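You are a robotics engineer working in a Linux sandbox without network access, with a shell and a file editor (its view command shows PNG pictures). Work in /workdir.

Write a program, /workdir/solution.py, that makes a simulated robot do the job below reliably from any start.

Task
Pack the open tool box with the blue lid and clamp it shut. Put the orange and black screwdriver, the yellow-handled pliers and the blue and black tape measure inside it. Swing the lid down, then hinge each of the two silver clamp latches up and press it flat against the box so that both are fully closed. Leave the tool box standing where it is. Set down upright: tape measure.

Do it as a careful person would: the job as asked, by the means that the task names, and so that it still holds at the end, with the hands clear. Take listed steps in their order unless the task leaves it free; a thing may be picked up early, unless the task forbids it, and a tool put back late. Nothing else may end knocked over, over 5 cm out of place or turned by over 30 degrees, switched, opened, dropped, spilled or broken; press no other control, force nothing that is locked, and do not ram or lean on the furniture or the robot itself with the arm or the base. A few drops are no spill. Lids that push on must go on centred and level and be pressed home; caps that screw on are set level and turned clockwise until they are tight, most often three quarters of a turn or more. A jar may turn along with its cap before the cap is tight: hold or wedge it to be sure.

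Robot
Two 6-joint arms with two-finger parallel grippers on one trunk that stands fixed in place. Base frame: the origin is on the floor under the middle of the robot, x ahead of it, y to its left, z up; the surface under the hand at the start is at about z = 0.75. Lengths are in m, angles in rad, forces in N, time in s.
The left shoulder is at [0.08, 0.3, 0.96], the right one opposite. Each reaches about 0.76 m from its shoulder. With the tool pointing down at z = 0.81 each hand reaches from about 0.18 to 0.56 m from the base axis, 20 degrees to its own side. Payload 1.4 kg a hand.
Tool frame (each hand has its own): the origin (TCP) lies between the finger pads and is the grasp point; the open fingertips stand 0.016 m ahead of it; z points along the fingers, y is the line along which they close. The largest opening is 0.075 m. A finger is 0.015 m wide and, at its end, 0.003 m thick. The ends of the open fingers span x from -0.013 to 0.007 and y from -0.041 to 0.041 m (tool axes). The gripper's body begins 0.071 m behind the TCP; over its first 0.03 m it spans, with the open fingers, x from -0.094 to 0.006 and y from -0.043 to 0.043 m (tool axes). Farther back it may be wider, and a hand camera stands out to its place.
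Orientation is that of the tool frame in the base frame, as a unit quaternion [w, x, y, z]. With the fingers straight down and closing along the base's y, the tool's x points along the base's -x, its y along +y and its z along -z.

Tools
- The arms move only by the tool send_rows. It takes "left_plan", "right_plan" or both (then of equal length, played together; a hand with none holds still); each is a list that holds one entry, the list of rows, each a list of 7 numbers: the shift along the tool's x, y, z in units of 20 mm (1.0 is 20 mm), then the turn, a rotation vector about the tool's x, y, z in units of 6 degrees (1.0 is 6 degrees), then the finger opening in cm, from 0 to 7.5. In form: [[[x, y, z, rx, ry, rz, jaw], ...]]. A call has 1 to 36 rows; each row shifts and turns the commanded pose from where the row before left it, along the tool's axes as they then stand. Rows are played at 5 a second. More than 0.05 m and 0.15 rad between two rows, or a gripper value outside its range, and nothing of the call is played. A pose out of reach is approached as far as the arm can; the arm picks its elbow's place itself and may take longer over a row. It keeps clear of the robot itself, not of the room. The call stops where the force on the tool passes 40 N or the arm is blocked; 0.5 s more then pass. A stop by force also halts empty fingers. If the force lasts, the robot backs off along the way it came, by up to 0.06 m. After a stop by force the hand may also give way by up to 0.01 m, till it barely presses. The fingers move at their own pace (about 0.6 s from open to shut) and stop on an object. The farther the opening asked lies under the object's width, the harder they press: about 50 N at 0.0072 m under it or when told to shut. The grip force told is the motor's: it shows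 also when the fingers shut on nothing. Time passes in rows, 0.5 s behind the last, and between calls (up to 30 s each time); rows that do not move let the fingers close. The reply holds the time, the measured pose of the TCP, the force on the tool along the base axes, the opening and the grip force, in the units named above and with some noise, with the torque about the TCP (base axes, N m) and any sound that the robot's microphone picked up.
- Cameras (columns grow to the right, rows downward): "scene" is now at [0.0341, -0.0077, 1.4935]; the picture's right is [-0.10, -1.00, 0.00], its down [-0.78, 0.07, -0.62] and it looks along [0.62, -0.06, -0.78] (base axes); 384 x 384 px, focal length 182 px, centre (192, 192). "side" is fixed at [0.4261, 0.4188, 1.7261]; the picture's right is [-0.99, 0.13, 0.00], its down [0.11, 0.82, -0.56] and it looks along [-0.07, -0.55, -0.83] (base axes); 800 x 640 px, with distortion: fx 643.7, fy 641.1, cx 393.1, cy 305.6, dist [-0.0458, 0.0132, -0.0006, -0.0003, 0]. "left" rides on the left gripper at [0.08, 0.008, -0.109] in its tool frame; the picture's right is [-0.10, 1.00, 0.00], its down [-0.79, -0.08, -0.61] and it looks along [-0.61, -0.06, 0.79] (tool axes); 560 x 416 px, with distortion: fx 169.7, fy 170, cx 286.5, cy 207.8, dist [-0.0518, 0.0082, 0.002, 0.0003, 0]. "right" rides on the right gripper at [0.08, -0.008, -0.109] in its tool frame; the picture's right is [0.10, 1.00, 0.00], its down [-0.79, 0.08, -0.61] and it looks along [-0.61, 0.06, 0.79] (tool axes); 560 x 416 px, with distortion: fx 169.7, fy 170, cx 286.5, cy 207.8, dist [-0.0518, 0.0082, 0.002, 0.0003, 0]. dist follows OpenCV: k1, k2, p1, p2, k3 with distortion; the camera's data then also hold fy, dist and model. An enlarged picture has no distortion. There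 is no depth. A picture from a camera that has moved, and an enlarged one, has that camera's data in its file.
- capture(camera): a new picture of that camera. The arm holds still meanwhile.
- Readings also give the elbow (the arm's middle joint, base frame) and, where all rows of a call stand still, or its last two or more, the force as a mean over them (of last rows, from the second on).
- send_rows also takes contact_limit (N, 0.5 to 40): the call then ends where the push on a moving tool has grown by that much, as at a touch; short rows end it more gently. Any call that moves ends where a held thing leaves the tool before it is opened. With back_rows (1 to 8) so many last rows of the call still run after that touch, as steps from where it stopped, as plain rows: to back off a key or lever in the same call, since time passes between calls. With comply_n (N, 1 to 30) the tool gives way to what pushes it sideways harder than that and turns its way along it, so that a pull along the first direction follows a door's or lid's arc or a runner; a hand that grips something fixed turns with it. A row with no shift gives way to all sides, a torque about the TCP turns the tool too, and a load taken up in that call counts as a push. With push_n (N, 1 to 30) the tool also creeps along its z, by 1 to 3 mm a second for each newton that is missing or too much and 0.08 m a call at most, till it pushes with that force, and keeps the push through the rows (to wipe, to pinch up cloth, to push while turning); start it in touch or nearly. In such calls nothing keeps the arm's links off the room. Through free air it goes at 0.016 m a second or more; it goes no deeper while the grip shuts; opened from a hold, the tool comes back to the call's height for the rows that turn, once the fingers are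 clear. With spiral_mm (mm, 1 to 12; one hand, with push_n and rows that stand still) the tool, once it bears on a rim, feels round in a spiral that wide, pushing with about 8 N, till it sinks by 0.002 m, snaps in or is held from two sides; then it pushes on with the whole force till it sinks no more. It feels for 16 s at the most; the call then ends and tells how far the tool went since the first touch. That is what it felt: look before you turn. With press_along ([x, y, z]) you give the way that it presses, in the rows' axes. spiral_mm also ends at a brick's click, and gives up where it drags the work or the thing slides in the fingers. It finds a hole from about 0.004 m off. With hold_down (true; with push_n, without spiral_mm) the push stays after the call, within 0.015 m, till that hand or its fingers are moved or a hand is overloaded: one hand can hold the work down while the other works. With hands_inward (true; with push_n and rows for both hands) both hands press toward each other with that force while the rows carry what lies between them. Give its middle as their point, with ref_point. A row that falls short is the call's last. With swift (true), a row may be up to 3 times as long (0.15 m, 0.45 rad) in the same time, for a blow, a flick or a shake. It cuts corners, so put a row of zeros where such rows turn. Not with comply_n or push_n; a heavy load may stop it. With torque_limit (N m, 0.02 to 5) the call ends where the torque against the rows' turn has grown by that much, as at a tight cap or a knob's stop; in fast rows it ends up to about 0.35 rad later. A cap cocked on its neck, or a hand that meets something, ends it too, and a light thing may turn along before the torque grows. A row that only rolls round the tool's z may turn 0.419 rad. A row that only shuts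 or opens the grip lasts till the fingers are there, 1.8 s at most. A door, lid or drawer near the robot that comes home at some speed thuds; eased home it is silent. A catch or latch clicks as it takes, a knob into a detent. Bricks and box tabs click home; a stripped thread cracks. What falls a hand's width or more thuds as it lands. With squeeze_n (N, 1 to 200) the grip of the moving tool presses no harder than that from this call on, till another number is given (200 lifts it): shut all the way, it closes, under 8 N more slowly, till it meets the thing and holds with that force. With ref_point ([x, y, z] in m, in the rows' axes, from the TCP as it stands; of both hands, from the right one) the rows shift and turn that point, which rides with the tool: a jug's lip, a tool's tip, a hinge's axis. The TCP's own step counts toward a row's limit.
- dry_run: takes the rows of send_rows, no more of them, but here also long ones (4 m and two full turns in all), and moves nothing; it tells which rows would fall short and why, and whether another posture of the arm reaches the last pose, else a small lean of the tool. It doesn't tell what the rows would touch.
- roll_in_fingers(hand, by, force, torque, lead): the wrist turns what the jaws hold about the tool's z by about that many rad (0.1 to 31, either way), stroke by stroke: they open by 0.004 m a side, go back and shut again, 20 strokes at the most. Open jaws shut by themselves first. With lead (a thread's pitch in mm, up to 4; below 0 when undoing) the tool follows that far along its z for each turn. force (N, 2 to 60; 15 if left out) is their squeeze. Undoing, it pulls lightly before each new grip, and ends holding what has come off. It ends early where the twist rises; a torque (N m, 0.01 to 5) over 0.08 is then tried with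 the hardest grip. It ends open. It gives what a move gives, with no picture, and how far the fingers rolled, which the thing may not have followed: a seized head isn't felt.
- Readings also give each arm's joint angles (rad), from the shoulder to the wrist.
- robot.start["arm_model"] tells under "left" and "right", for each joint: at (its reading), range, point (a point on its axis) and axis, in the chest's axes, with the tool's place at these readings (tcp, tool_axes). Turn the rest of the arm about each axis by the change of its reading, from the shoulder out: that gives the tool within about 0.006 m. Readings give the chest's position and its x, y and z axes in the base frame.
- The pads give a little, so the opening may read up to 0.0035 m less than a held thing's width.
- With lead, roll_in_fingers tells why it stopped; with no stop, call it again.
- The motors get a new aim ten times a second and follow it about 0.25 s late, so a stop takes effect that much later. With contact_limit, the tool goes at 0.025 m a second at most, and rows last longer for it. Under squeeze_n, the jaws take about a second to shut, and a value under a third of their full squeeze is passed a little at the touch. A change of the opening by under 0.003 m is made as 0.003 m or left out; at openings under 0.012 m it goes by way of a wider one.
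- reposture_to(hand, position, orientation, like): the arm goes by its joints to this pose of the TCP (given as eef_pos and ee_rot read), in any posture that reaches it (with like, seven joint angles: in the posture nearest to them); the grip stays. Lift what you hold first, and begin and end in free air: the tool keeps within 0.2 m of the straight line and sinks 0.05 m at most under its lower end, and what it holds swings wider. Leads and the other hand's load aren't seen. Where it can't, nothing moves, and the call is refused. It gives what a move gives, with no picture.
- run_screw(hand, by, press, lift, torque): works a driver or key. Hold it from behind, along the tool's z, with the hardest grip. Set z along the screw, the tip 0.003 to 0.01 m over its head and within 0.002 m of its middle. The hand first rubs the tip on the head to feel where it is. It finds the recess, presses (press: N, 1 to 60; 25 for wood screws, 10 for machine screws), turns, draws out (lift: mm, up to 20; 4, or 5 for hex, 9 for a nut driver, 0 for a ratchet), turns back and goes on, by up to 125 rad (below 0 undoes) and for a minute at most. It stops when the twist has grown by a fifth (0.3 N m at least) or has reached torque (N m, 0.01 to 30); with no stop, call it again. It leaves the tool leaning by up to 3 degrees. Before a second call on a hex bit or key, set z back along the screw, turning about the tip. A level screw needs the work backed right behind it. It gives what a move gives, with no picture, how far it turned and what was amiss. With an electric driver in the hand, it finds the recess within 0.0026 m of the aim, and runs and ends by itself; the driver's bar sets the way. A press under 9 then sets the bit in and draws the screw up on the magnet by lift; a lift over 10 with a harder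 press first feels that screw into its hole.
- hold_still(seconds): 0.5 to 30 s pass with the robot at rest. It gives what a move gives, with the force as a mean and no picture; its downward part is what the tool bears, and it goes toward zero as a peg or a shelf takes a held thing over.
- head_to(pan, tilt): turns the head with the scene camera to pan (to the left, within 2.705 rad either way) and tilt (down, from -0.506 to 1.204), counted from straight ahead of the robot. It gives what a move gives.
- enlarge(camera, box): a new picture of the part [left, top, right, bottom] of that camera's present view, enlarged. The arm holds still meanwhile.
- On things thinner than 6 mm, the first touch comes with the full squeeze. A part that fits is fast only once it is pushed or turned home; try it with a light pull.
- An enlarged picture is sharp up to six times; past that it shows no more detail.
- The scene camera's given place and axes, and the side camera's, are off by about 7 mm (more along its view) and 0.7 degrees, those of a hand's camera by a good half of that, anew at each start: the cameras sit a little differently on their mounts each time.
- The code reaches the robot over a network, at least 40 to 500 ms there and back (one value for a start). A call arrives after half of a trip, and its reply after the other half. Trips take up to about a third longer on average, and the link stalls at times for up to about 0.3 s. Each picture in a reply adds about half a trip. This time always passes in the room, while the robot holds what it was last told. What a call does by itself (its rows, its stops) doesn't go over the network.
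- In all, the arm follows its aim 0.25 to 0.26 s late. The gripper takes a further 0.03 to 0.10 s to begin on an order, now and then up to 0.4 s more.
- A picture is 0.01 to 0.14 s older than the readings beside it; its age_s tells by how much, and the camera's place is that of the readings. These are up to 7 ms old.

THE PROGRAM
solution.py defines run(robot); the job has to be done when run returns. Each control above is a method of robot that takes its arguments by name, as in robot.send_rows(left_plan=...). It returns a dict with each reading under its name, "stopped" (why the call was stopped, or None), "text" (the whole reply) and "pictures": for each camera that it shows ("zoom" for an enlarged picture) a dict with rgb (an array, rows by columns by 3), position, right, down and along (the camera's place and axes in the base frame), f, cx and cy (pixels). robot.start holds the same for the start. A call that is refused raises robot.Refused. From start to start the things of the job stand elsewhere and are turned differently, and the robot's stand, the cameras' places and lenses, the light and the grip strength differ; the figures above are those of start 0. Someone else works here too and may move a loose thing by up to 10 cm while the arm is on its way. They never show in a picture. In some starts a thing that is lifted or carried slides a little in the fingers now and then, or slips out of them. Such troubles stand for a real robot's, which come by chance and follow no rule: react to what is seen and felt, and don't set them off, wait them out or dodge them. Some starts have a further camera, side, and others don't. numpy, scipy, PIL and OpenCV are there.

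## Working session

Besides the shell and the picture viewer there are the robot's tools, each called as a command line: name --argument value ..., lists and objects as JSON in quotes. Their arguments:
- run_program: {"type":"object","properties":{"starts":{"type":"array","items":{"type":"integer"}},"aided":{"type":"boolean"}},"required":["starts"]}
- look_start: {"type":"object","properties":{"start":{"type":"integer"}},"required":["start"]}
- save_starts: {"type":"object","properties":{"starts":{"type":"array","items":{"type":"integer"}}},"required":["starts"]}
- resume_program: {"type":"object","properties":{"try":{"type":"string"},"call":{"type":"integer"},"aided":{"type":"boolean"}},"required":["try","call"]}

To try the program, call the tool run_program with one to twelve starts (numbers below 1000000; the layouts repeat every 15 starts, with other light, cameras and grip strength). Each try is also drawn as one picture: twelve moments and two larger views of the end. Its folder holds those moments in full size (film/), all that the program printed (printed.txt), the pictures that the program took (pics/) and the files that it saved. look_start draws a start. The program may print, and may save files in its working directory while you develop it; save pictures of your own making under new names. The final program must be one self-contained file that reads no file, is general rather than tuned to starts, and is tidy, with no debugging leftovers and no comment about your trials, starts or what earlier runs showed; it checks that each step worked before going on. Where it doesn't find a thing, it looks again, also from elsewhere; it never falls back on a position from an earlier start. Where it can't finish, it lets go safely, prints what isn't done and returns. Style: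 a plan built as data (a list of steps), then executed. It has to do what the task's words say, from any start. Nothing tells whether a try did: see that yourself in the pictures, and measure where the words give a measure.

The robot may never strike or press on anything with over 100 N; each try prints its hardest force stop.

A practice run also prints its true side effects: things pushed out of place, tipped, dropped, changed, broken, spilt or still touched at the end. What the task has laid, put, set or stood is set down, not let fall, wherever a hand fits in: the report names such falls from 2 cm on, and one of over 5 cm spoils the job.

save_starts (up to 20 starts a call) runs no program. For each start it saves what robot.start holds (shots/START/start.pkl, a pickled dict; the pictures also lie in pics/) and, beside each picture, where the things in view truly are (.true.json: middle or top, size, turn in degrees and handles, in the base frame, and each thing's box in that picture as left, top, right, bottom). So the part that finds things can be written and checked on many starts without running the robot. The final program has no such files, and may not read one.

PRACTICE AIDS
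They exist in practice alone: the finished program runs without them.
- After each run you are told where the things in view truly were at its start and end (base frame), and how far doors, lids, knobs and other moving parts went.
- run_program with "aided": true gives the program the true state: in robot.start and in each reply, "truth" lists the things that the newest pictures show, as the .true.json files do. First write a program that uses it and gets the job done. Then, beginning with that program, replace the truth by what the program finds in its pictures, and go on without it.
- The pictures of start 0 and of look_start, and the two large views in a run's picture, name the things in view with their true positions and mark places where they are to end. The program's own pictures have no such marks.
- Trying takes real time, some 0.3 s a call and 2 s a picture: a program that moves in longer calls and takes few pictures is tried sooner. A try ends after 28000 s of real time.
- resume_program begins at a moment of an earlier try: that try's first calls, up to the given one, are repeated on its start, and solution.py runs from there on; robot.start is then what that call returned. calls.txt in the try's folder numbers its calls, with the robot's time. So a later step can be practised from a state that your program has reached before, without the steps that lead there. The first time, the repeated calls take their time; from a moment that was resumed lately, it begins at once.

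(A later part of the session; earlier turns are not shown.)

```bash
cd /workdir && wc -l parts/*.py debug.py && cat parts/00_head.py parts/10_geometry.py parts/20_models.py
```

```text
    7 parts/00_head.py
  151 parts/10_geometry.py
  121 parts/20_models.py
  202 parts/30_vision.py
  123 parts/40_reach.py
  199 parts/50_arm.py
  221 parts/60_planning.py
   92 parts/70_scene.py
  233 parts/80_job.py
  104 debug.py
 1453 total
"""Packs a screwdriver, pliers and a tape measure into a tool box, shuts the lid and clamps both latches.

The head's camera finds the box and the things. Grasps and paths are searched for among those that the
arms can reach with room to spare. The joints are soft and their readings are off, so before each
delicate move the hand's own camera takes its bearings on the box. The job is a list of steps, each
with a check; a step whose check fails is taken up again from a fresh look.
"""
from dataclasses import dataclass
from functools import partial
from typing import Callable

import cv2
import numpy as np
from scipy.optimize import least_squares
from scipy.spatial import ConvexHull
from scipy.spatial.transform import Rotation

X, Y, Z = np.eye(3)
DEG = np.pi / 180


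# ---------------------------------------------------------------------------------------------
# Geometry. A pose is a 4 x 4 matrix; most helpers also take stacks of poses.
# ---------------------------------------------------------------------------------------------

def unit(v):
    return v / np.linalg.norm(v, axis=-1, keepdims=True)


def dot(a, b):
    return np.sum(a * b, axis=-1)


def wrap(angle):
    return (angle + np.pi) % (2 * np.pi) - np.pi


def pose(position, axes=np.eye(3)):
    position, axes = np.asarray(position, float), np.asarray(axes, float)
    result = np.zeros(np.broadcast_shapes(position.shape[:-1], axes.shape[:-2]) + (4, 4))
    result[..., :3, :3], result[..., :3, 3], result[..., 3, 3] = axes, position, 1
    return result


def shift(x=0.0, y=0.0, z=0.0):
    return pose(np.stack(np.broadcast_arrays(x, y, z), axis=-1))


def rotation(spin):
    spin = np.asarray(spin, float)
    return Rotation.from_rotvec(spin.reshape(-1, 3)).as_matrix().reshape(spin.shape + (3,))


def turn(axis, angle):
    return pose(np.zeros(3), rotation(np.multiply.outer(angle, axis)))


def facing(position, z, x):
    """The pose whose z axis is z and whose x axis comes closest to x."""
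    z = unit(z)
    y = unit(np.cross(z, x))
    return pose(position, np.column_stack([np.cross(y, z), y, z]))


def inverse(frame):
    axes = np.swapaxes(frame[..., :3, :3], -1, -2)
    return pose(-(axes @ frame[..., :3, 3:])[..., 0], axes)


def carry(frame, points):
    """Points of a frame, in the coordinates that the frame is given in."""
    return np.atleast_2d(points) @ np.swapaxes(frame[..., :3, :3], -1, -2) + frame[..., None, :3, 3]


def moved(frame, by):
    return pose(by) @ frame


def difference(start, end):
    """The shift and the rotation vector that lead from one pose to the other."""
    by, axes = end[..., :3, 3] - start[..., :3, 3], end[..., :3, :3] @ np.swapaxes(start[..., :3, :3], -1, -2)
    return by, Rotation.from_matrix(axes.reshape(-1, 3, 3)).as_rotvec().reshape(by.shape)


def nudged(frame, by, spin):
    """The pose shifted, and turned about its own origin."""
    return pose(frame[..., :3, 3] + by, rotation(spin) @ frame[..., :3, :3])


def between(start, end, step, angle):
    """Evenly spaced poses after start up to end, at most a step and an angle apart."""
    by, spin = difference(start, end)
    count = max(1, int(np.ceil(max(np.linalg.norm(by) / step, np.linalg.norm(spin) / angle))))
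    share = np.arange(1, count + 1)[:, None] / count
    return nudged(start, share * by, share * spin)


def heading(frame):
    return np.arctan2(frame[..., 1, 0], frame[..., 0, 0])


class Solid:
    """A convex part of one colour. Without a colour it only hides edges."""

    def __init__(self, corners, colour=None):
        hull = ConvexHull(corners)
        self.corners, self.colour, self.planes = hull.points[hull.vertices], colour, hull.equations
        edges = [(*np.delete(hull.simplices[face], k), face, other)
                 for face, others in enumerate(hull.neighbors) for k, other in enumerate(others)
                 if other > face and self.planes[face, :3] @ self.planes[other, :3] < 0.99999]
        self.edge_ends = hull.points[np.array(edges)[:, :2]]
        self.edge_faces = np.array(edges)[:, 2:]
        self.planes_once = self.planes[np.unique(self.planes.round(6), axis=0, return_index=True)[1]]

    def placed(self, frame):
        return Solid(carry(frame, self.corners), self.colour)

    def outline(self, eye, spacing):
        """Points on the outline as seen from the eye, a given angle apart, with their edges' ways."""
        front = self.planes @ np.append(eye, 1) > 0
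        ends = self.edge_ends[front[self.edge_faces[:, 0]] != front[self.edge_faces[:, 1]]]
        rays = unit(ends - eye)
        spans = np.linalg.norm(rays[:, 1] - rays[:, 0], axis=1)
        marks = np.arange(spacing / 2, spans.sum(), spacing)
        edge = np.searchsorted(spans.cumsum(), marks)
        share = (spans.cumsum()[edge] - marks) / spans[edge]
        first, way = ends[edge, 0], ends[edge, 1] - ends[edge, 0]
        outward = np.cross(first - eye, way)
        side = np.sign(np.sum(outward * (first - self.corners.mean(axis=0)), axis=1, keepdims=True))
        return first + share[:, None] * way, unit(way) * side

    def entry(self, eye, points):
        """Where the rays from the eye through the points enter the solid (1 at the point itself)."""
        height = self.planes_once @ np.append(eye, 1)
        rate = (points - eye) @ self.planes_once[:, :3].T + 1e-12
        crossing = -height / rate
        enter = np.where(rate < 0, crossing, -np.inf).max(axis=1)
        leave = np.where(rate > 0, crossing, np.inf).min(axis=1)
        return np.where((enter < leave) & (leave > 0), enter, np.inf)


def block(xs, ys, zs, colour=None):
    return Solid([(x, y, z) for x in xs for y in ys for z in zs], colour)


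def rod(sections, colour=None):
    """A round part along x, from sections (x, y, z, radius)."""
    around = np.linspace(0, 2 * np.pi, 12, endpoint=False)
    return Solid([(x, y + r * np.cos(a), z + r * np.sin(a)) for x, y, z, r in sections for a in around], colour)


def slab(profile, ys, colour=None):
    """A profile of points (x, z) drawn out along y."""
    return Solid([(x, y, z) for x, z in profile for y in ys], colour)


def arc(x, z, radius, first=0, last=360):
    return [(x + radius * np.cos(a), z + radius * np.sin(a)) for a in np.arange(first, last + 1, 20) * DEG]


# ---------------------------------------------------------------------------------------------
# Shapes. Each thing has its origin on the surface that it rests on, x along it and z up.
# ---------------------------------------------------------------------------------------------

TABLE = 0.75

# The tool box: x along it, y from the latches to the hinge.
BOX_X, BOX_Y, RIM, WALL = 0.2, 0.1, 0.123, 0.004
LID_THICK, LID_OPEN = 0.052, 105 * DEG
LATCH_X, LATCH_OPEN, LATCH_RAISED = 0.112, 90 * DEG, 15 * DEG
WALLS = ([((-BOX_X, BOX_X), ys, (0, RIM)) for ys in ((-BOX_Y, WALL - BOX_Y), (BOX_Y - WALL, BOX_Y))]
         + [(xs, (-BOX_Y, BOX_Y), (0, RIM)) for xs in ((-BOX_X, WALL - BOX_X), (BOX_X - WALL, BOX_X))])


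def lid_frame(angle):
    """On the hinge; the lid lies along -y, and z points out of its top."""
    return shift(0, 0.102, 0.124) @ turn(-X, angle)


def latch_frame(side, angle):
    """On a latch's pin; the latch lies along z, and y points to its inner face."""
    return shift(side * LATCH_X, -0.105, 0.091) @ turn(X, angle)


BODY = block((-BOX_X, BOX_X), (-BOX_Y, BOX_Y), (0, RIM), 'dark')
LID = block((-BOX_X, BOX_X), (-0.202, -0.002), (0, LID_THICK), 'blue')
LATCH = block((-0.02, 0.02), (-0.011, -0.008), (0.004, 0.05), 'light')


def tool_box(lid, latches):
    """The box's solids in its own frame; latches maps each side, -1 or 1, to that latch's angle."""
    return [BODY, LID.placed(lid_frame(lid))] + [LATCH.placed(latch_frame(*latch)) for latch in latches.items()]


@dataclass(frozen=True, eq=False)
class Grip:
    """A place on a thing for the fingers."""
    spot: np.ndarray    # the pose between the pads, which close along its y
    width: float        # between the closed fingers
    opening: float      # of the fingers, on the way in
    leeway: tuple       # how far the hand may lean sideways, be twisted, and lie off the spot
    rock: float         # how far the thing may lean sideways as it is set down
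    drawback: float = 0.0

    @property
    def loose(self):
        return min(self.width + 0.018, self.opening)


@dataclass(frozen=True, eq=False)
class Thing:
    name: str
    solids: list
    mark: tuple         # the colour that gives it away, and the middle of that colour
    balls: np.ndarray   # rows of (x, y, z, radius) of balls that cover it
    grips: list
    berth: tuple        # the stretches of x and y in the box that are kept for it
    upright: bool = False


SCREWDRIVER = Thing(
    'screwdriver',
    [rod([(x, 0, 0.0155, radius) for x, radius in sections], colour) for colour, sections in (
        ('orange', [(-0.055, 0.007), (-0.051, 0.013), (-0.045, 0.016), (-0.038, 0.0163)]),
        ('dark', [(-0.038, 0.0163), (0.002, 0.0163), (0.027, 0.0128)]),
        ('orange', [(0.027, 0.0125), (0.045, 0.013), (0.051, 0.009)]),
        (None, [(0.051, 0.003), (0.152, 0.003)]))],
    mark=('orange', (0, 0, 0.016)),
    balls=np.array([(x, 0, 0.0155, 0.017) for x in (-0.038, -0.012, 0.014, 0.038)]
                   + [(x, 0, 0.0155, 0.007) for x in (0.065, 0.085, 0.105, 0.125, 0.146)]),
    grips=[Grip(shift(z=0.0155), 0.031, 0.06, (16 * DEG, 30 * DEG, 0.02), 25 * DEG)],
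    berth=((-0.06, 0.16), (0.03, 0.08)))

PLIERS = Thing(
    'pliers',
    [rod([(x, side * y, 0.008, radius) for x, y, radius in sections], 'yellow')
     for side in (-1, 1) for sections in (
        [(-0.088, 0.021, 0.0045), (-0.084, 0.0212, 0.006), (-0.04, 0.021, 0.0063)],
        [(-0.04, 0.021, 0.0063), (-0.005, 0.017, 0.0065), (0.014, 0.014, 0.0065)])]
    + [block((0.016, 0.085), (-0.012, 0.012), (0.002, 0.013))],
    mark=('yellow', (-0.038, 0, 0.008)),
    balls=np.array([(x, y, 0.008, 0.009) for x in (-0.08, -0.06, -0.04, -0.02, 0) for y in (-0.019, 0.019)]
                   + [(x, 0, 0.008, 0.013) for x in (0.025, 0.05, 0.073)]),
    grips=[Grip(shift(z=0.008), 0.047, 0.07, (4 * DEG, 12 * DEG, 0.006), 14 * DEG)]
    + [Grip(shift(-0.015, side * 0.018, 0.008) @ turn(Z, -side * 6.5 * DEG), 0.013, 0.028,
            (20 * DEG, 10 * DEG, 0.006), 14 * DEG, drawback=0.4) for side in (-1, 1)],
    berth=((-0.06, 0.14), (-0.07, 0.0)))

TAPE = Thing(
    'tape measure',
    [slab([(-0.033, 0), (0.035, 0), (0.036, 0.02), *arc(0, 0.033, 0.035, 0, 180)], (-0.0145, 0.0145), 'dark'),
     slab(arc(0, 0.033, 0.0265), (-0.0155, -0.0145), 'azure'),
     slab(arc(0, 0.033, 0.0265), (0.0145, 0.0155), 'azure'),
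     rod([(0.035, 0, 0, 0.0095), (0.039, 0, 0, 0.008)], 'azure').placed(shift(z=0.033) @ turn(Y, -54 * DEG))],
    mark=('azure', (0, 0, 0.04)),
    balls=np.array([(x, 0, z, 0.022) for x in (-0.018, 0.018) for z in (0.016, 0.044)]),
    grips=[Grip(shift(z=0.036), 0.033, 0.075, (20 * DEG, 0, 0.006), 4 * DEG)],
    berth=((-0.19, -0.085), (-0.055, 0.035)), upright=True)

THINGS = (SCREWDRIVER, PLIERS, TAPE)


def fingers(opening):
    """The two fingers in the tool frame: wedges, straight on the camera's side and slanted on the other."""
    sections = [[(x, opening / 2 + y, z) for x in xs for y in (0.0004, thickness)] for z, xs, thickness in (
        (0.016, (0.0048, -0.0053), 0.0032), (0.0046, (0.0033, -0.0169), 0.0056),
        (-0.03, (0.0067, -0.038), 0.0129), (-0.05, (0.008, -0.08), 0.024))]
    return [Solid(np.vstack(sections[k:k + 2]) * [1, side, 1], colour)
            for side in (-1, 1) for k, colour in enumerate(('dark', 'dark', None))]


def hand_screens(tool, opening):
    """What a hand hides from its own camera, with a little to spare."""
    parts = [Solid([(x, side * (opening / 2 + y), z) for y, z, xs in (
        (-0.003, 0.02, (0.009, -0.008)), (0.006, 0.02, (0.009, -0.008)),
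        (-0.003, -0.066, (0.009, -0.09)), (0.034, -0.06, (0.009, -0.09))) for x in xs]) for side in (-1, 1)]
    parts += [block((-0.095, 0.004), (-0.048, 0.048), (-0.105, -0.052)),
              block((-0.076, -0.012), (-0.032, 0.032), (-0.22, -0.1))]
    return [part.placed(tool) for part in parts]
```

```bash
cd /workdir && cat parts/30_vision.py
```

```text
# ---------------------------------------------------------------------------------------------
# Vision: the outlines of coloured models are fitted to the edges in a picture.
# ---------------------------------------------------------------------------------------------

ON_TABLE = (0.03, 0.03, 0, 0, 0, 0.4)


def ramp(value, low, high):
    return np.clip((value - low) / (high - low), 0, 1)


class Picture:
    """A picture with its camera, and maps of how far each pixel has each colour."""

    def __init__(self, data, camera=None):
        axes = np.column_stack([data[key] for key in ('right', 'down', 'along')])
        self.camera = facing(data['position'], axes[:, 2], axes[:, 0]) if camera is None else camera
        self.focal = np.array([data['f'], data.get('fy', data['f'])])
        self.centre = np.array([data['cx'], data['cy']]) - 0.5
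        self.distortion = np.array(data.get('dist', np.zeros(5)), float)
        self.size = np.array(data['rgb'].shape[1::-1])
        rgb = cv2.GaussianBlur(np.asarray(data['rgb'], np.float32), (0, 0), 0.7)
        light = rgb.mean(axis=2)
        greyish = np.ptp(rgb, axis=2) < 0.3 * light
        self.rgb = rgb / np.median(rgb[greyish & (light >= np.percentile(light[greyish], 85))], axis=0)
        red, green, blue = np.moveaxis(np.log(self.rgb + 0.06), 2, 0)
        light = self.rgb.mean(axis=2)
        bluish, warm = ramp(blue - red, 0.15, 0.4), ramp(red - blue, 0.25, 0.55) * ramp(light, 0.1, 0.25)
        plain, hue = (1 - bluish) * (1 - warm), np.arctan2(green - blue, red - green) / DEG
        self.maps = {'blue': bluish,
                     'azure': bluish * ramp(np.abs(hue + 110), 22, 12),
                     'yellow': warm * ramp(np.abs(hue - 80), 22, 14),
                     'orange': warm * ramp(np.abs(hue - 39), 20, 13),
                     'dark': plain * ramp(light, 0.55, 0.3),
                     'light': plain * ramp(light, 0.3, 0.55)}

    @property
    def eye(self):
        return self.camera[:3, 3]

    def pixels(self, points):
        """Where points of the room show. Points far out of view get a pixel outside the picture."""
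        x, y, z = np.moveaxis((points - self.eye) @ self.camera[:3, :3], -1, 0)
        hidden = 2.4 * z < np.hypot(x, y) + 0.01
        x, y = x / np.where(hidden, 1, z), y / np.where(hidden, 1, z)
        k1, k2, p1, p2, k3 = self.distortion
        r2 = x * x + y * y
        gain = 1 + r2 * (k1 + r2 * (k2 + r2 * k3))
        bent = np.stack([x * gain + 2 * p1 * x * y + p2 * (r2 + 2 * x * x),
                         y * gain + 2 * p2 * x * y + p1 * (r2 + 2 * y * y)], axis=-1)
        return np.where(hidden[..., None], -1e4, self.centre + self.focal * bent)

    def points_at(self, pixels, height):
        """The points at a given height that show at these pixels."""
        flat = cv2.undistortPoints(((pixels - self.centre) / self.focal)[:, None], np.eye(3), self.distortion)
        rays = np.column_stack([flat[:, 0], np.ones(len(pixels))]) @ self.camera[:3, :3].T
        return self.eye + rays * (height - self.eye[2]) / np.minimum(rays[:, 2:], -1e-3)

    def shows(self, pixels):
        return np.all((pixels > 3) & (pixels < self.size - 4), axis=-1)

    @staticmethod
    def read(image, pixels):
        return cv2.remap(image, pixels.astype(np.float32), None, cv2.INTER_LINEAR, borderMode=cv2.BORDER_REPLICATE)

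    def edges(self, pixels, normals, colour, reach):
        """How far along each normal the colour ends, and how clear that edge is (0 to 1).

        Where the colour goes on all the way, as with black before black, the clarity is not a number.
        """
        gap = 5
        offsets = np.arange(-2 * reach - gap, 2 * reach + gap + 1) / 2
        track = pixels[:, None] + offsets[:, None] * normals[:, None]
        share, rgb = self.read(self.maps[colour], track), self.read(self.rgb, track)
        ending = np.clip(share[:, :-2 * gap] - share[:, 2 * gap:], 0, 1)
        contrast = np.linalg.norm(rgb[:, gap + 1:1 - gap] - rgb[:, gap - 1:-1 - gap], axis=2)
        offsets = offsets[gap:-gap]
        merit = ending * contrast * np.exp(-0.7 * (offsets / reach) ** 2)
        best = merit.argmax(axis=1)
        peak = (np.abs(np.arange(len(offsets)) - best[:, None]) <= 2) * merit ** 2 + 1e-15
        clarity = np.where(share.min(axis=1) > 0.6, np.nan, ending[np.arange(len(best)), best])
        return peak @ offsets / peak.sum(axis=1), clarity


def in_sight(eye, points, screens):
    seen = np.ones(len(points), bool)
    for screen in screens:
        seen &= screen.entry(eye, points) > 1
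    return seen


def visible_outline(picture, solids, frame, screens, spacing):
    """Yields (solid, points, ways) for the stretches of a model's outline that the camera sees."""
    eye = carry(inverse(frame), picture.eye)[0]
    for solid in solids:
        if solid.colour is None:
            continue
        points, ways = solid.outline(eye, spacing)
        seen = picture.shows(picture.pixels(carry(frame, points)))
        beyond = points + 1.5 / picture.focal[0] * np.cross(points - eye, ways)
        entries = np.array([np.full(len(points), 1e9) if other is solid else other.entry(eye, beyond) for other in solids])
        alike = np.array([other is not solid and other.colour in (solid.colour, None) for other in solids])
        seen &= (entries.min(axis=0) > 0.97) & ~alike[entries.argmin(axis=0)]
        seen &= in_sight(picture.eye, carry(frame, points), screens)
        if seen.any():
            yield solid, points[seen], ways[seen]


class Fit:
    """A model's pose, fitted to the edges in a picture.

    slack: how far the pose may be off, as shifts along and turns about the pivot's axes (the room's,
    if there is no pivot). reach: how far from the guess edges are looked for.
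    support: the share of the visible outline that the picture bears out.
    """

    def __init__(self, picture, solids, guess, slack, screens=(), pivot=None, reach=0.02):
        self.picture, self.pose, self.support, self.count = picture, guess, 0.0, 0
        corners = carry(guess, np.vstack([solid.corners for solid in solids]))
        distance = np.linalg.norm(corners - picture.eye, axis=1).mean()
        spacing = np.clip(np.ptp(corners, axis=0).max() / distance / 40, 2 / picture.focal[0], 0.03)
        pivot = pose(guess[:3, 3]) if pivot is None else pivot

        def poses(amounts):
            return pivot @ nudged(np.eye(4), *np.split(amounts * slack, 2, axis=-1)) @ inverse(pivot) @ guess

        amounts = np.zeros(6)
        for span in np.geomspace(max(reach / distance * picture.focal[0], 3), 3, 7).round().astype(int):
            self.match(solids, screens, spacing, span)
            if len(self.points) < 8:
                return
            for _ in range(3):
                misses = self.misses(poses(amounts + np.vstack([np.zeros(6), 1e-3 * np.eye(6)])))
                slopes, miss = (misses[1:] - misses[0]).T / 1e-3, misses[0]
                scale, prior = span / 3, len(miss) / 25
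                weight = self.clarity / (1 + (miss / scale) ** 2) ** 2 / scale ** 2 * (np.abs(slopes).max(axis=1) < 1e3)
                amounts -= np.linalg.solve(slopes.T * weight @ slopes + prior * np.eye(6),
                                           slopes.T @ (weight * miss) + prior * amounts)
            self.pose = poses(amounts)
        self.count = len(miss)
        self.support = np.mean((np.abs(miss) < max(1.5, 0.0015 / distance * picture.focal[0])) & (self.clarity > 0.3))

    @property
    def merit(self):
        return self.support * np.sqrt(self.count)

    def match(self, solids, screens, spacing, span):
        """Pairs points of the outline with the edges that lie across them, at most span pixels away."""
        picture, rows = self.picture, [np.zeros((0, 7))]
        for solid, points, ways in visible_outline(picture, solids, self.pose, screens, spacing):
            pixels = picture.pixels(carry(self.pose, points))
            along = unit(picture.pixels(carry(self.pose, points + 1e-5 * ways)) - pixels + 1e-12)
            normals = along[:, ::-1] * [-1, 1]
            offsets, clarity = picture.edges(pixels, normals, solid.colour, span)
            rows.append(np.column_stack([points, normals, dot(pixels, normals) + offsets, clarity])[np.isfinite(clarity)])
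        rows = np.vstack(rows)
        self.points, self.normals, self.edges, self.clarity = rows[:, :3], rows[:, 3:5], rows[:, 5], rows[:, 6]

    def misses(self, frame):
        """By how many pixels the paired points miss their edges with the model at a pose."""
        return dot(self.picture.pixels(carry(frame, self.points)), self.normals) - self.edges


def best_of(fits, least=0.0):
    """The fit of most merit among those with a least merit, if there is one."""
    return max((fit for fit in fits if fit.merit >= least), key=lambda fit: fit.merit, default=None)


def best_fit(picture, solids, guesses, slack, screens=(), pivot=None, reach=0.02):
    """The fit with the most support from several guesses, polished."""
    best = best_of(Fit(picture, solids, guess, slack, screens, pivot, reach) for guess in guesses)
    return Fit(picture, solids, best.pose, slack, screens, pivot, reach / 2)


def search_picture(picture, solids, mark, ground, allowed, screens):
    """Fits of a model that rests on the ground, one for each patch of its mark's colour.

    allowed(points) tells where the model's parts may lie.
    """
    colour, middle = mark
    rows, columns = np.nonzero(picture.maps[colour] > 0.6)
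    if len(rows) < 8:
        return []
    pixels = np.column_stack([columns, rows])[::1 + len(rows) // 3000].astype(float)
    points = picture.points_at(pixels, ground + middle[2])
    points = points[allowed(points) & in_sight(picture.eye, points, screens)]
    size = np.ptp(np.vstack([solid.corners for solid in solids if solid.colour == colour]), axis=0).max()
    parts = np.array([solid.corners.mean(axis=0) for solid in solids])
    fits = []
    while len(points) >= 8 and len(fits) < 4:
        seeds = points[::1 + len(points) // 100]
        near = np.linalg.norm(points - seeds[:, None], axis=2) < size
        patch = near[near.sum(axis=1).argmax()]
        guesses = pose(points[patch].mean(axis=0)) @ turn(Z, np.arange(12) * 30 * DEG) @ pose(-np.array(middle))
        tries = [Fit(picture, solids, guess, ON_TABLE, screens, reach=size / 4) for guess in guesses]
        best = best_of(fit for fit in tries if allowed(carry(fit.pose, parts)).all())
        if best:
            fits.append(Fit(picture, solids, best.pose, ON_TABLE, screens, reach=size / 8))
        points = points[~patch]
    return fits
```

```bash
cd /workdir && cat parts/40_reach.py parts/50_arm.py
```

```text
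# ---------------------------------------------------------------------------------------------
# Reach and clearance
# ---------------------------------------------------------------------------------------------

WIDE = 0.075
DOWN = facing(np.zeros(3), -Z, -X)


class Kinematics:
    """Closed-form inverse kinematics of one arm, with its sizes taken from the robot's own model."""

    def __init__(self, model, chest):
        points, axes = np.array(model['point']) + chest, np.array(model['axis'])
        tool = facing(np.array(model['tcp']) + chest, *np.array(model['tool_axes'])[[2, 0]])
        wrist = points[6] + axes[6] * dot(points[5] - points[6], axes[6])
        joints = [0, 1, 3, 4, 5, 6]
        self.base = np.append(points[0, :2], points[1, 2])
        self.shoulder = np.linalg.norm(points[1] - self.base)
        self.upper, self.fore, self.link = np.linalg.norm(np.diff([*points[[1, 3, 4]], wrist], axis=0), axis=1)
        self.wrist = carry(inverse(tool), wrist)[0]
        self.signs = np.round([axes[0, 2], -1, -1, -1, axes[5, 0], -axes[6, 2]])
        self.zeros = np.array(model['at'])[joints] - self.signs * self.solve(tool)[0]
        self.low, self.high = np.array(model['range'])[joints].T
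        self.points, self.axes, self.home = points[joints], axes[joints], np.array(model['at'])[joints]

    def solve(self, tool):
        """The joints' angles, the reach to spare, and the places of elbow, forearm's end and wrist motor."""
        wrist, z = carry(tool, self.wrist)[..., 0, :], tool[..., :3, 2]
        out = unit((wrist - self.base) * [1, 1, 0])
        across = np.cross(Z, out)
        link = unit(z - dot(z, across)[..., None] * across)
        shoulder, end = self.base + self.shoulder * out, wrist - self.link * link
        far, high = dot(end - shoulder, out), (end - shoulder)[..., 2]
        span = np.hypot(far, high)
        bend = (self.upper ** 2 + span ** 2 - self.fore ** 2) / (2 * self.upper * span)
        upper = np.arctan2(high, far) + np.arccos(np.clip(bend, -1, 1))
        fore = np.arctan2(high - self.upper * np.sin(upper), far - self.upper * np.cos(upper))
        back = np.cross(across, link)
        angles = np.stack([np.arctan2(out[..., 1], out[..., 0]), upper, wrap(fore - upper),
                           wrap(np.arctan2(link[..., 2], dot(link, out)) - fore),
                           np.arcsin(np.clip(dot(z, across), -1, 1)),
                           np.arctan2(dot(np.cross(z, back), tool[..., :3, 0]), dot(back, tool[..., :3, 0]))], -1)
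        elbow = shoulder + self.upper * (np.cos(upper)[..., None] * out + np.sin(upper)[..., None] * Z)
        return angles, self.upper + self.fore - span, np.stack([elbow, end, wrist - 0.07 * back], axis=-2)

    def joints(self, tool):
        return self.zeros + self.signs * self.solve(tool)[0]

    def margin(self, tool, offsets):
        """The room to the nearest joint limit in rad, with 0.1 m of spare reach counting as 1 rad."""
        angles, spare, _ = self.solve(tool)
        angles = self.zeros + self.signs * angles + offsets
        return np.minimum(np.minimum(angles - self.low, self.high - angles).min(axis=-1), 10 * spare)

    def bent(self, tool, offsets):
        """Where the tool gets to from a pose when the joints turn on by the offsets."""
        turns = self.joints(tool) - self.home
        steps = [pose(self.points) @ pose(np.zeros(3), rotation(self.axes * angles[:, None])) @ pose(-self.points)
                 for angles in (turns + offsets, turns)]
        return np.linalg.multi_dot(steps[0]) @ inverse(np.linalg.multi_dot(steps[1])) @ tool

    def balls(self, tool, opening):
        """Centres and radii of balls that cover the hand and the forearm."""
        hand = hand_balls(opening)
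        mix = np.array([[0.75, 0.25, 0], [0.5, 0.5, 0], [0.25, 0.75, 0], [0, 1, 0], [0, 0, 1]])
        centres = np.concatenate([carry(tool, hand[:, :3]), mix @ self.solve(tool)[2]], axis=-2)
        return centres, np.append(hand[:, 3], [0.045, 0.045, 0.045, 0.05, 0.045])


def hand_balls(opening):
    """Rows of (x, y, z, radius) in the tool frame; the bulky parts include a margin."""
    finger = [(0.003 - 0.001 * k, opening / 2 + radius - 0.001, z, radius, 0.003 + slant)
              for k, (z, radius, slant) in enumerate([(0.013, 0.0025, 0), (0.005, 0.0035, 0.007),
                                                      (-0.005, 0.0055, 0.015), (-0.018, 0.008, 0.025),
                                                      (-0.035, 0.011, 0.042), (-0.058, 0.015, 0.072)])]
    fingers_ = [(x, side * y, z, radius) for side in (-1, 1) for front, y, z, radius, slant in finger
                for x in np.linspace(front, -slant, 2 + int(slant / 0.022))]
    body = [(x, y, -0.083, 0.027) for x in (-0.012, -0.044, -0.076) for y in (-0.028, 0, 0.028)]
    rest = [(-0.044, 0, -0.12, 0.04), (-0.044, 0, -0.166, 0.045), (0.015, 0, -0.125, 0.02),
            (0.05, 0, -0.125, 0.02), (0.088, 0, -0.117, 0.03)]
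    return np.array(fingers_ + body + rest)


class Obstacle:
    """A cuboid to keep clear of."""

    def __init__(self, frame, xs, ys, zs):
        low, high = np.array([xs, ys, zs]).T
        self.inward, self.half = inverse(frame @ pose((low + high) / 2)), (high - low) / 2

    def distance(self, points):
        beyond = np.abs(self.inward[:3, :3] @ points.reshape(-1, 3).T + self.inward[:3, 3:]) - self.half[:, None]
        distance = np.sqrt(np.sum(np.maximum(beyond, 0) ** 2, axis=0)) + np.minimum(beyond.max(axis=0), 0)
        return distance.reshape(points.shape[:-1])


PLATFORM = Obstacle(np.eye(4), (-0.07, 0.17), (-0.42, 0.42), (0.815, 0.89))


def box_obstacles(box, lid, latches):
    return [Obstacle(box, *wall) for wall in WALLS] + [
        Obstacle(box @ lid_frame(lid), (-BOX_X, BOX_X), (-0.202, 0), (0, LID_THICK)),
        Obstacle(box @ lid_frame(lid), (-0.07, 0.07), (-0.112, -0.092), (0, 0.085))] + [
        Obstacle(box @ latch_frame(side, angle), (-0.025, 0.025), (-0.023, 0.004), (-0.005, 0.052))
        for side, angle in latches.items()]


def bounding(frame, points):
    return Obstacle(frame, *zip(points.min(axis=0), points.max(axis=0)))


def thing_obstacles(thing, place):
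    groups = [[solid.corners for solid in thing.solids if (solid.colour is None) == steel] for steel in (False, True)]
    return [bounding(place, np.vstack(group)) for group in groups if group]


def clearance(centres, radii, obstacles):
    least = np.ones(centres.shape[:-2])
    for obstacle in obstacles:
        least = np.minimum(least, (obstacle.distance(centres) - radii).min(axis=-1))
    return least


# ---------------------------------------------------------------------------------------------
# The arms
# ---------------------------------------------------------------------------------------------

class Trouble(Exception):
    """Something did not go as planned. The step is taken up again from what is seen."""


class Calibration:
    """What an arm's readings don't tell: how its base is shifted, its joints are offset and its camera sits."""

    SPREAD = np.array([0.018, 0.018, 0.007] + [0.02, 0.025, 0.025, 0.05, 0.035, 0.07] + [0.004] * 3 + [0.005] * 3)

    def __init__(self, kinematics, mount):
        self.kinematics, self.nominal_mount, self.views = kinematics, mount, []
        self.adopt(np.zeros(15))

    def adopt(self, amounts):
        self.amounts = amounts
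        self.base, self.offsets, by, spin = np.split(amounts * self.SPREAD, [3, 9, 12])
        self.mount = nudged(self.nominal_mount, by, spin)

    def true(self, reading):
        return moved(self.kinematics.bent(reading, self.offsets), self.base)

    def read(self, tool):
        return self.kinematics.bent(moved(tool, -self.base), -self.offsets)

    def add(self, fit, reading=None, frame=np.eye(4)):
        """Learns from the fit of a model of known frame; without a reading, the model is part of the hand."""
        self.views.append((fit, reading, frame))
        self.adopt(least_squares(self.misses, self.amounts, loss='soft_l1', ftol=1e-4).x)

    def misses(self, amounts):
        self.adopt(amounts)
        misses = [amounts]
        for fit, reading, frame in self.views:
            camera = self.mount if reading is None else self.true(reading) @ self.mount
            miss = fit.misses(fit.picture.camera @ inverse(camera) @ frame)
            trust = fit.clarity * (np.abs(fit.misses(fit.pose)) < 2)
            misses.append(miss * np.sqrt(trust * 25 / fit.count))
        return np.concatenate(misses)


class Arm:
    """One arm with its camera. Poses given to it are true ones: it allows for the error of its readings."""

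    def __init__(self, robot, side):
        start = robot.start
        self.robot, self.side = robot, side
        self.kinematics = Kinematics(start['arm_model'][side], np.array(start['chest position']))
        self.take(start)
        self.aim, self.jaw = self.reading, WIDE
        self.error, self.lag = np.zeros((2, 3)), np.zeros((2, 3))
        self.mount = inverse(self.reading) @ Picture(start['pictures'][side]).camera
        self.calibration, self.calibrated = Calibration(self.kinematics, self.mount), False
        self.load = np.zeros((0, 4))
        outward = np.sign(self.kinematics.base[1])
        self.rest = pose(self.kinematics.base + [0.29, 0.09 * outward, 0.04]) @ turn(Y, -15 * DEG) @ DOWN
        centres, radii = self.kinematics.balls(self.rest, WIDE)
        twin = centres * [1, -1, 1]
        self.body = [PLATFORM, bounding(np.eye(4), np.vstack([twin - radii[:, None], twin + radii[:, None]]))]

    def take(self, reply):
        w, x, y, z = reply[self.side + '_ee_rot']
        self.reading = pose(reply[self.side + '_eef_pos'], Rotation.from_quat([x, y, z, w]).as_matrix())
        self.opening, self.text = float(reply[self.side + '_opening']), reply.get('text', '')

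    @property
    def pose(self):
        return nudged(self.calibration.true(self.reading), *self.error)

    def as_read(self, tool):
        return self.calibration.read(nudged(tool, *-self.error))

    def margin(self, tool):
        return self.kinematics.margin(moved(tool, -self.calibration.base), -self.calibration.offsets)

    def room(self, tool, obstacles, opening, ground=TABLE):
        """The least distance from the arm and its load to the robot and the obstacles, and from its bulk to the ground."""
        centres, radii = self.kinematics.balls(tool, opening)
        above = np.where(radii > 0.009, centres[..., 2] - radii - ground + 0.01, 1).min(axis=-1)
        centres = np.concatenate([centres, carry(tool, self.load[:, :3])], axis=-2)
        radii = np.append(radii, self.load[:, 3])
        doubt = 0 if self.calibrated else 0.02
        return np.minimum(above, clearance(centres, radii, obstacles + self.body)) - doubt

    def rating(self, tool, obstacles, opening, allowance=0.0):
        """1 or more where a pose has ample reach and room, below 0 where it cannot be taken."""
        rating = self.margin(tool) / 0.25
        near = rating > -0.5
        rating[near] = np.minimum(rating[near], (self.room(tool[near], obstacles, opening) + allowance) / 0.015)
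        return rating

    def play(self, aims, **options):
        """Sends one row for each commanded pose."""
        heard = ''
        for first in range(0, len(aims), 36):
            chunk = np.array([self.aim, *aims[first:first + 36]])
            by, spin = (np.einsum('ni,nij->nj', step, chunk[:-1, :3, :3])
                        for step in difference(chunk[:-1], chunk[1:]))
            rows = np.column_stack([by / 0.02, spin / (6 * DEG), np.full(len(by), min(100 * self.jaw, 7.5))])
            reply = self.robot.send_rows(**{self.side + '_plan': [rows.tolist()]}, **options)
            self.take(reply)
            heard += self.text
            if reply['stopped']:
                self.aim, self.lag = self.reading, np.zeros((2, 3))
                raise Trouble(f'the {self.side} arm stopped: {reply["stopped"]}')
            self.aim = chunk[-1]
        self.text = heard

    def move(self, *goals, step=0.03):
        """Goes through the goals in straight lines, by at most a step in each row."""
        aims = [self.aim]
        for goal in goals:
            aims.extend(between(aims[-1], nudged(self.as_read(goal), *self.lag), step, min(0.13, 8 * step)))
        self.play(aims[1:])

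    def settle(self, goal, tolerance=0.0015, rounds=4, weights=(1, 1, 1)):
        """Aims beyond the goal until the soft joints have really brought the hand there."""
        for _ in range(rounds):
            by, spin = difference(self.pose, goal)
            by = by * weights
            if np.linalg.norm(by) < tolerance and np.linalg.norm(spin) < 10 * tolerance:
                break
            self.lag = np.clip(self.lag + 0.9 * np.array([by, spin]), [[-0.03], [-0.15]], [[0.03], [0.15]])
            self.move(goal, step=0.02)

    def lower(self, goal, above=0.02):
        """Goes straight down toward a pose, and on, until the hand or its load rests on something."""
        self.settle(moved(goal, above * Z), weights=(1, 1, 0))
        heights = [self.pose[2, 3]]
        for height in np.arange(above - 0.006, -0.035, -0.006):
            aim = moved(goal, height * Z)
            self.move(aim)
            heights.append(self.pose[2, 3])
            if len(heights) > 4 and heights[-3] - heights[-1] < 0.004:
                self.move(moved(aim, 0.005 * Z))
                return
            if heights[-1] > goal[2, 3] + 0.003:
                self.lag[:, :2] += 0.6 * np.array(difference(self.pose, aim))[:, :2]
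        raise Trouble(f'the {self.side} hand met nothing to rest on')

    def grip(self, opening, force=200, rows=3):
        self.jaw = opening
        self.play([self.aim] * rows, squeeze_n=force)

    def holds(self, grip):
        return self.jaw == 0 and abs(self.opening - grip.width) < 0.006

    def let_go(self, opening):
        self.load = np.zeros((0, 4))
        self.grip(opening, rows=4)
        self.move(moved(self.pose, 0.045 * Z), step=0.01)

    def put_down(self):
        """Sets what is still in the fingers down on whatever lies below."""
        self.grip(0, rows=4)
        if self.opening > 0.005:
            height = (carry(self.pose, self.load[:, :3])[:, 2] - self.load[:, 3]).min() - TABLE
            self.lower(moved(self.pose, -height * Z), above=height)
        self.let_go(min(self.opening + 0.018, WIDE))

    def look(self):
        """A picture from the hand, with its camera where it is believed to be."""
        picture = Picture(self.robot.capture(camera=self.side)['pictures'][self.side])
        self.reading = picture.camera @ inverse(self.mount)
        picture.camera = self.pose @ self.calibration.mount
        return picture

    def screens(self):
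        return hand_screens(self.pose, self.opening)

    def learn(self, solids, frame, screens):
        """Improves the calibration by how the fingers and a thing of known place show. Tells whether that does."""
        picture = self.look()
        about, spins = pose(picture.eye), 4 * DEG * np.vstack([np.zeros(3), np.eye(3), -np.eye(3)])
        guesses = nudged(about, np.zeros(3), spins) @ inverse(about) @ frame
        far = best_fit(picture, solids, guesses, [0.02] * 3 + [0.1] * 3, self.screens() + screens, self.pose, 0.03)
        near = Fit(picture, fingers(self.opening), self.pose, [0.005] * 3 + [0] * 3, reach=0.01)
        if near.support > 0.7 and near.count > 20:
            self.calibration.add(near)
        shows = far.support > 0.55 and far.count > 50
        if shows:
            self.calibration.add(far, self.reading, frame)
        return shows

    def sight(self, solids, frame, screens):
        """Takes out what error is left in this posture, by how a thing of known place shows. Gives the picture."""
        self.error[:] = 0
        picture = self.look()
        fit = Fit(picture, solids, frame, [0.003] * 3 + [0.006] * 3, self.screens() + screens, self.pose, 0.015)
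        if fit.support > 0.5:
            correction = frame @ inverse(fit.pose)
            self.error[:] = difference(self.pose, correction @ self.pose)
            picture.camera = correction @ picture.camera
        return picture
```

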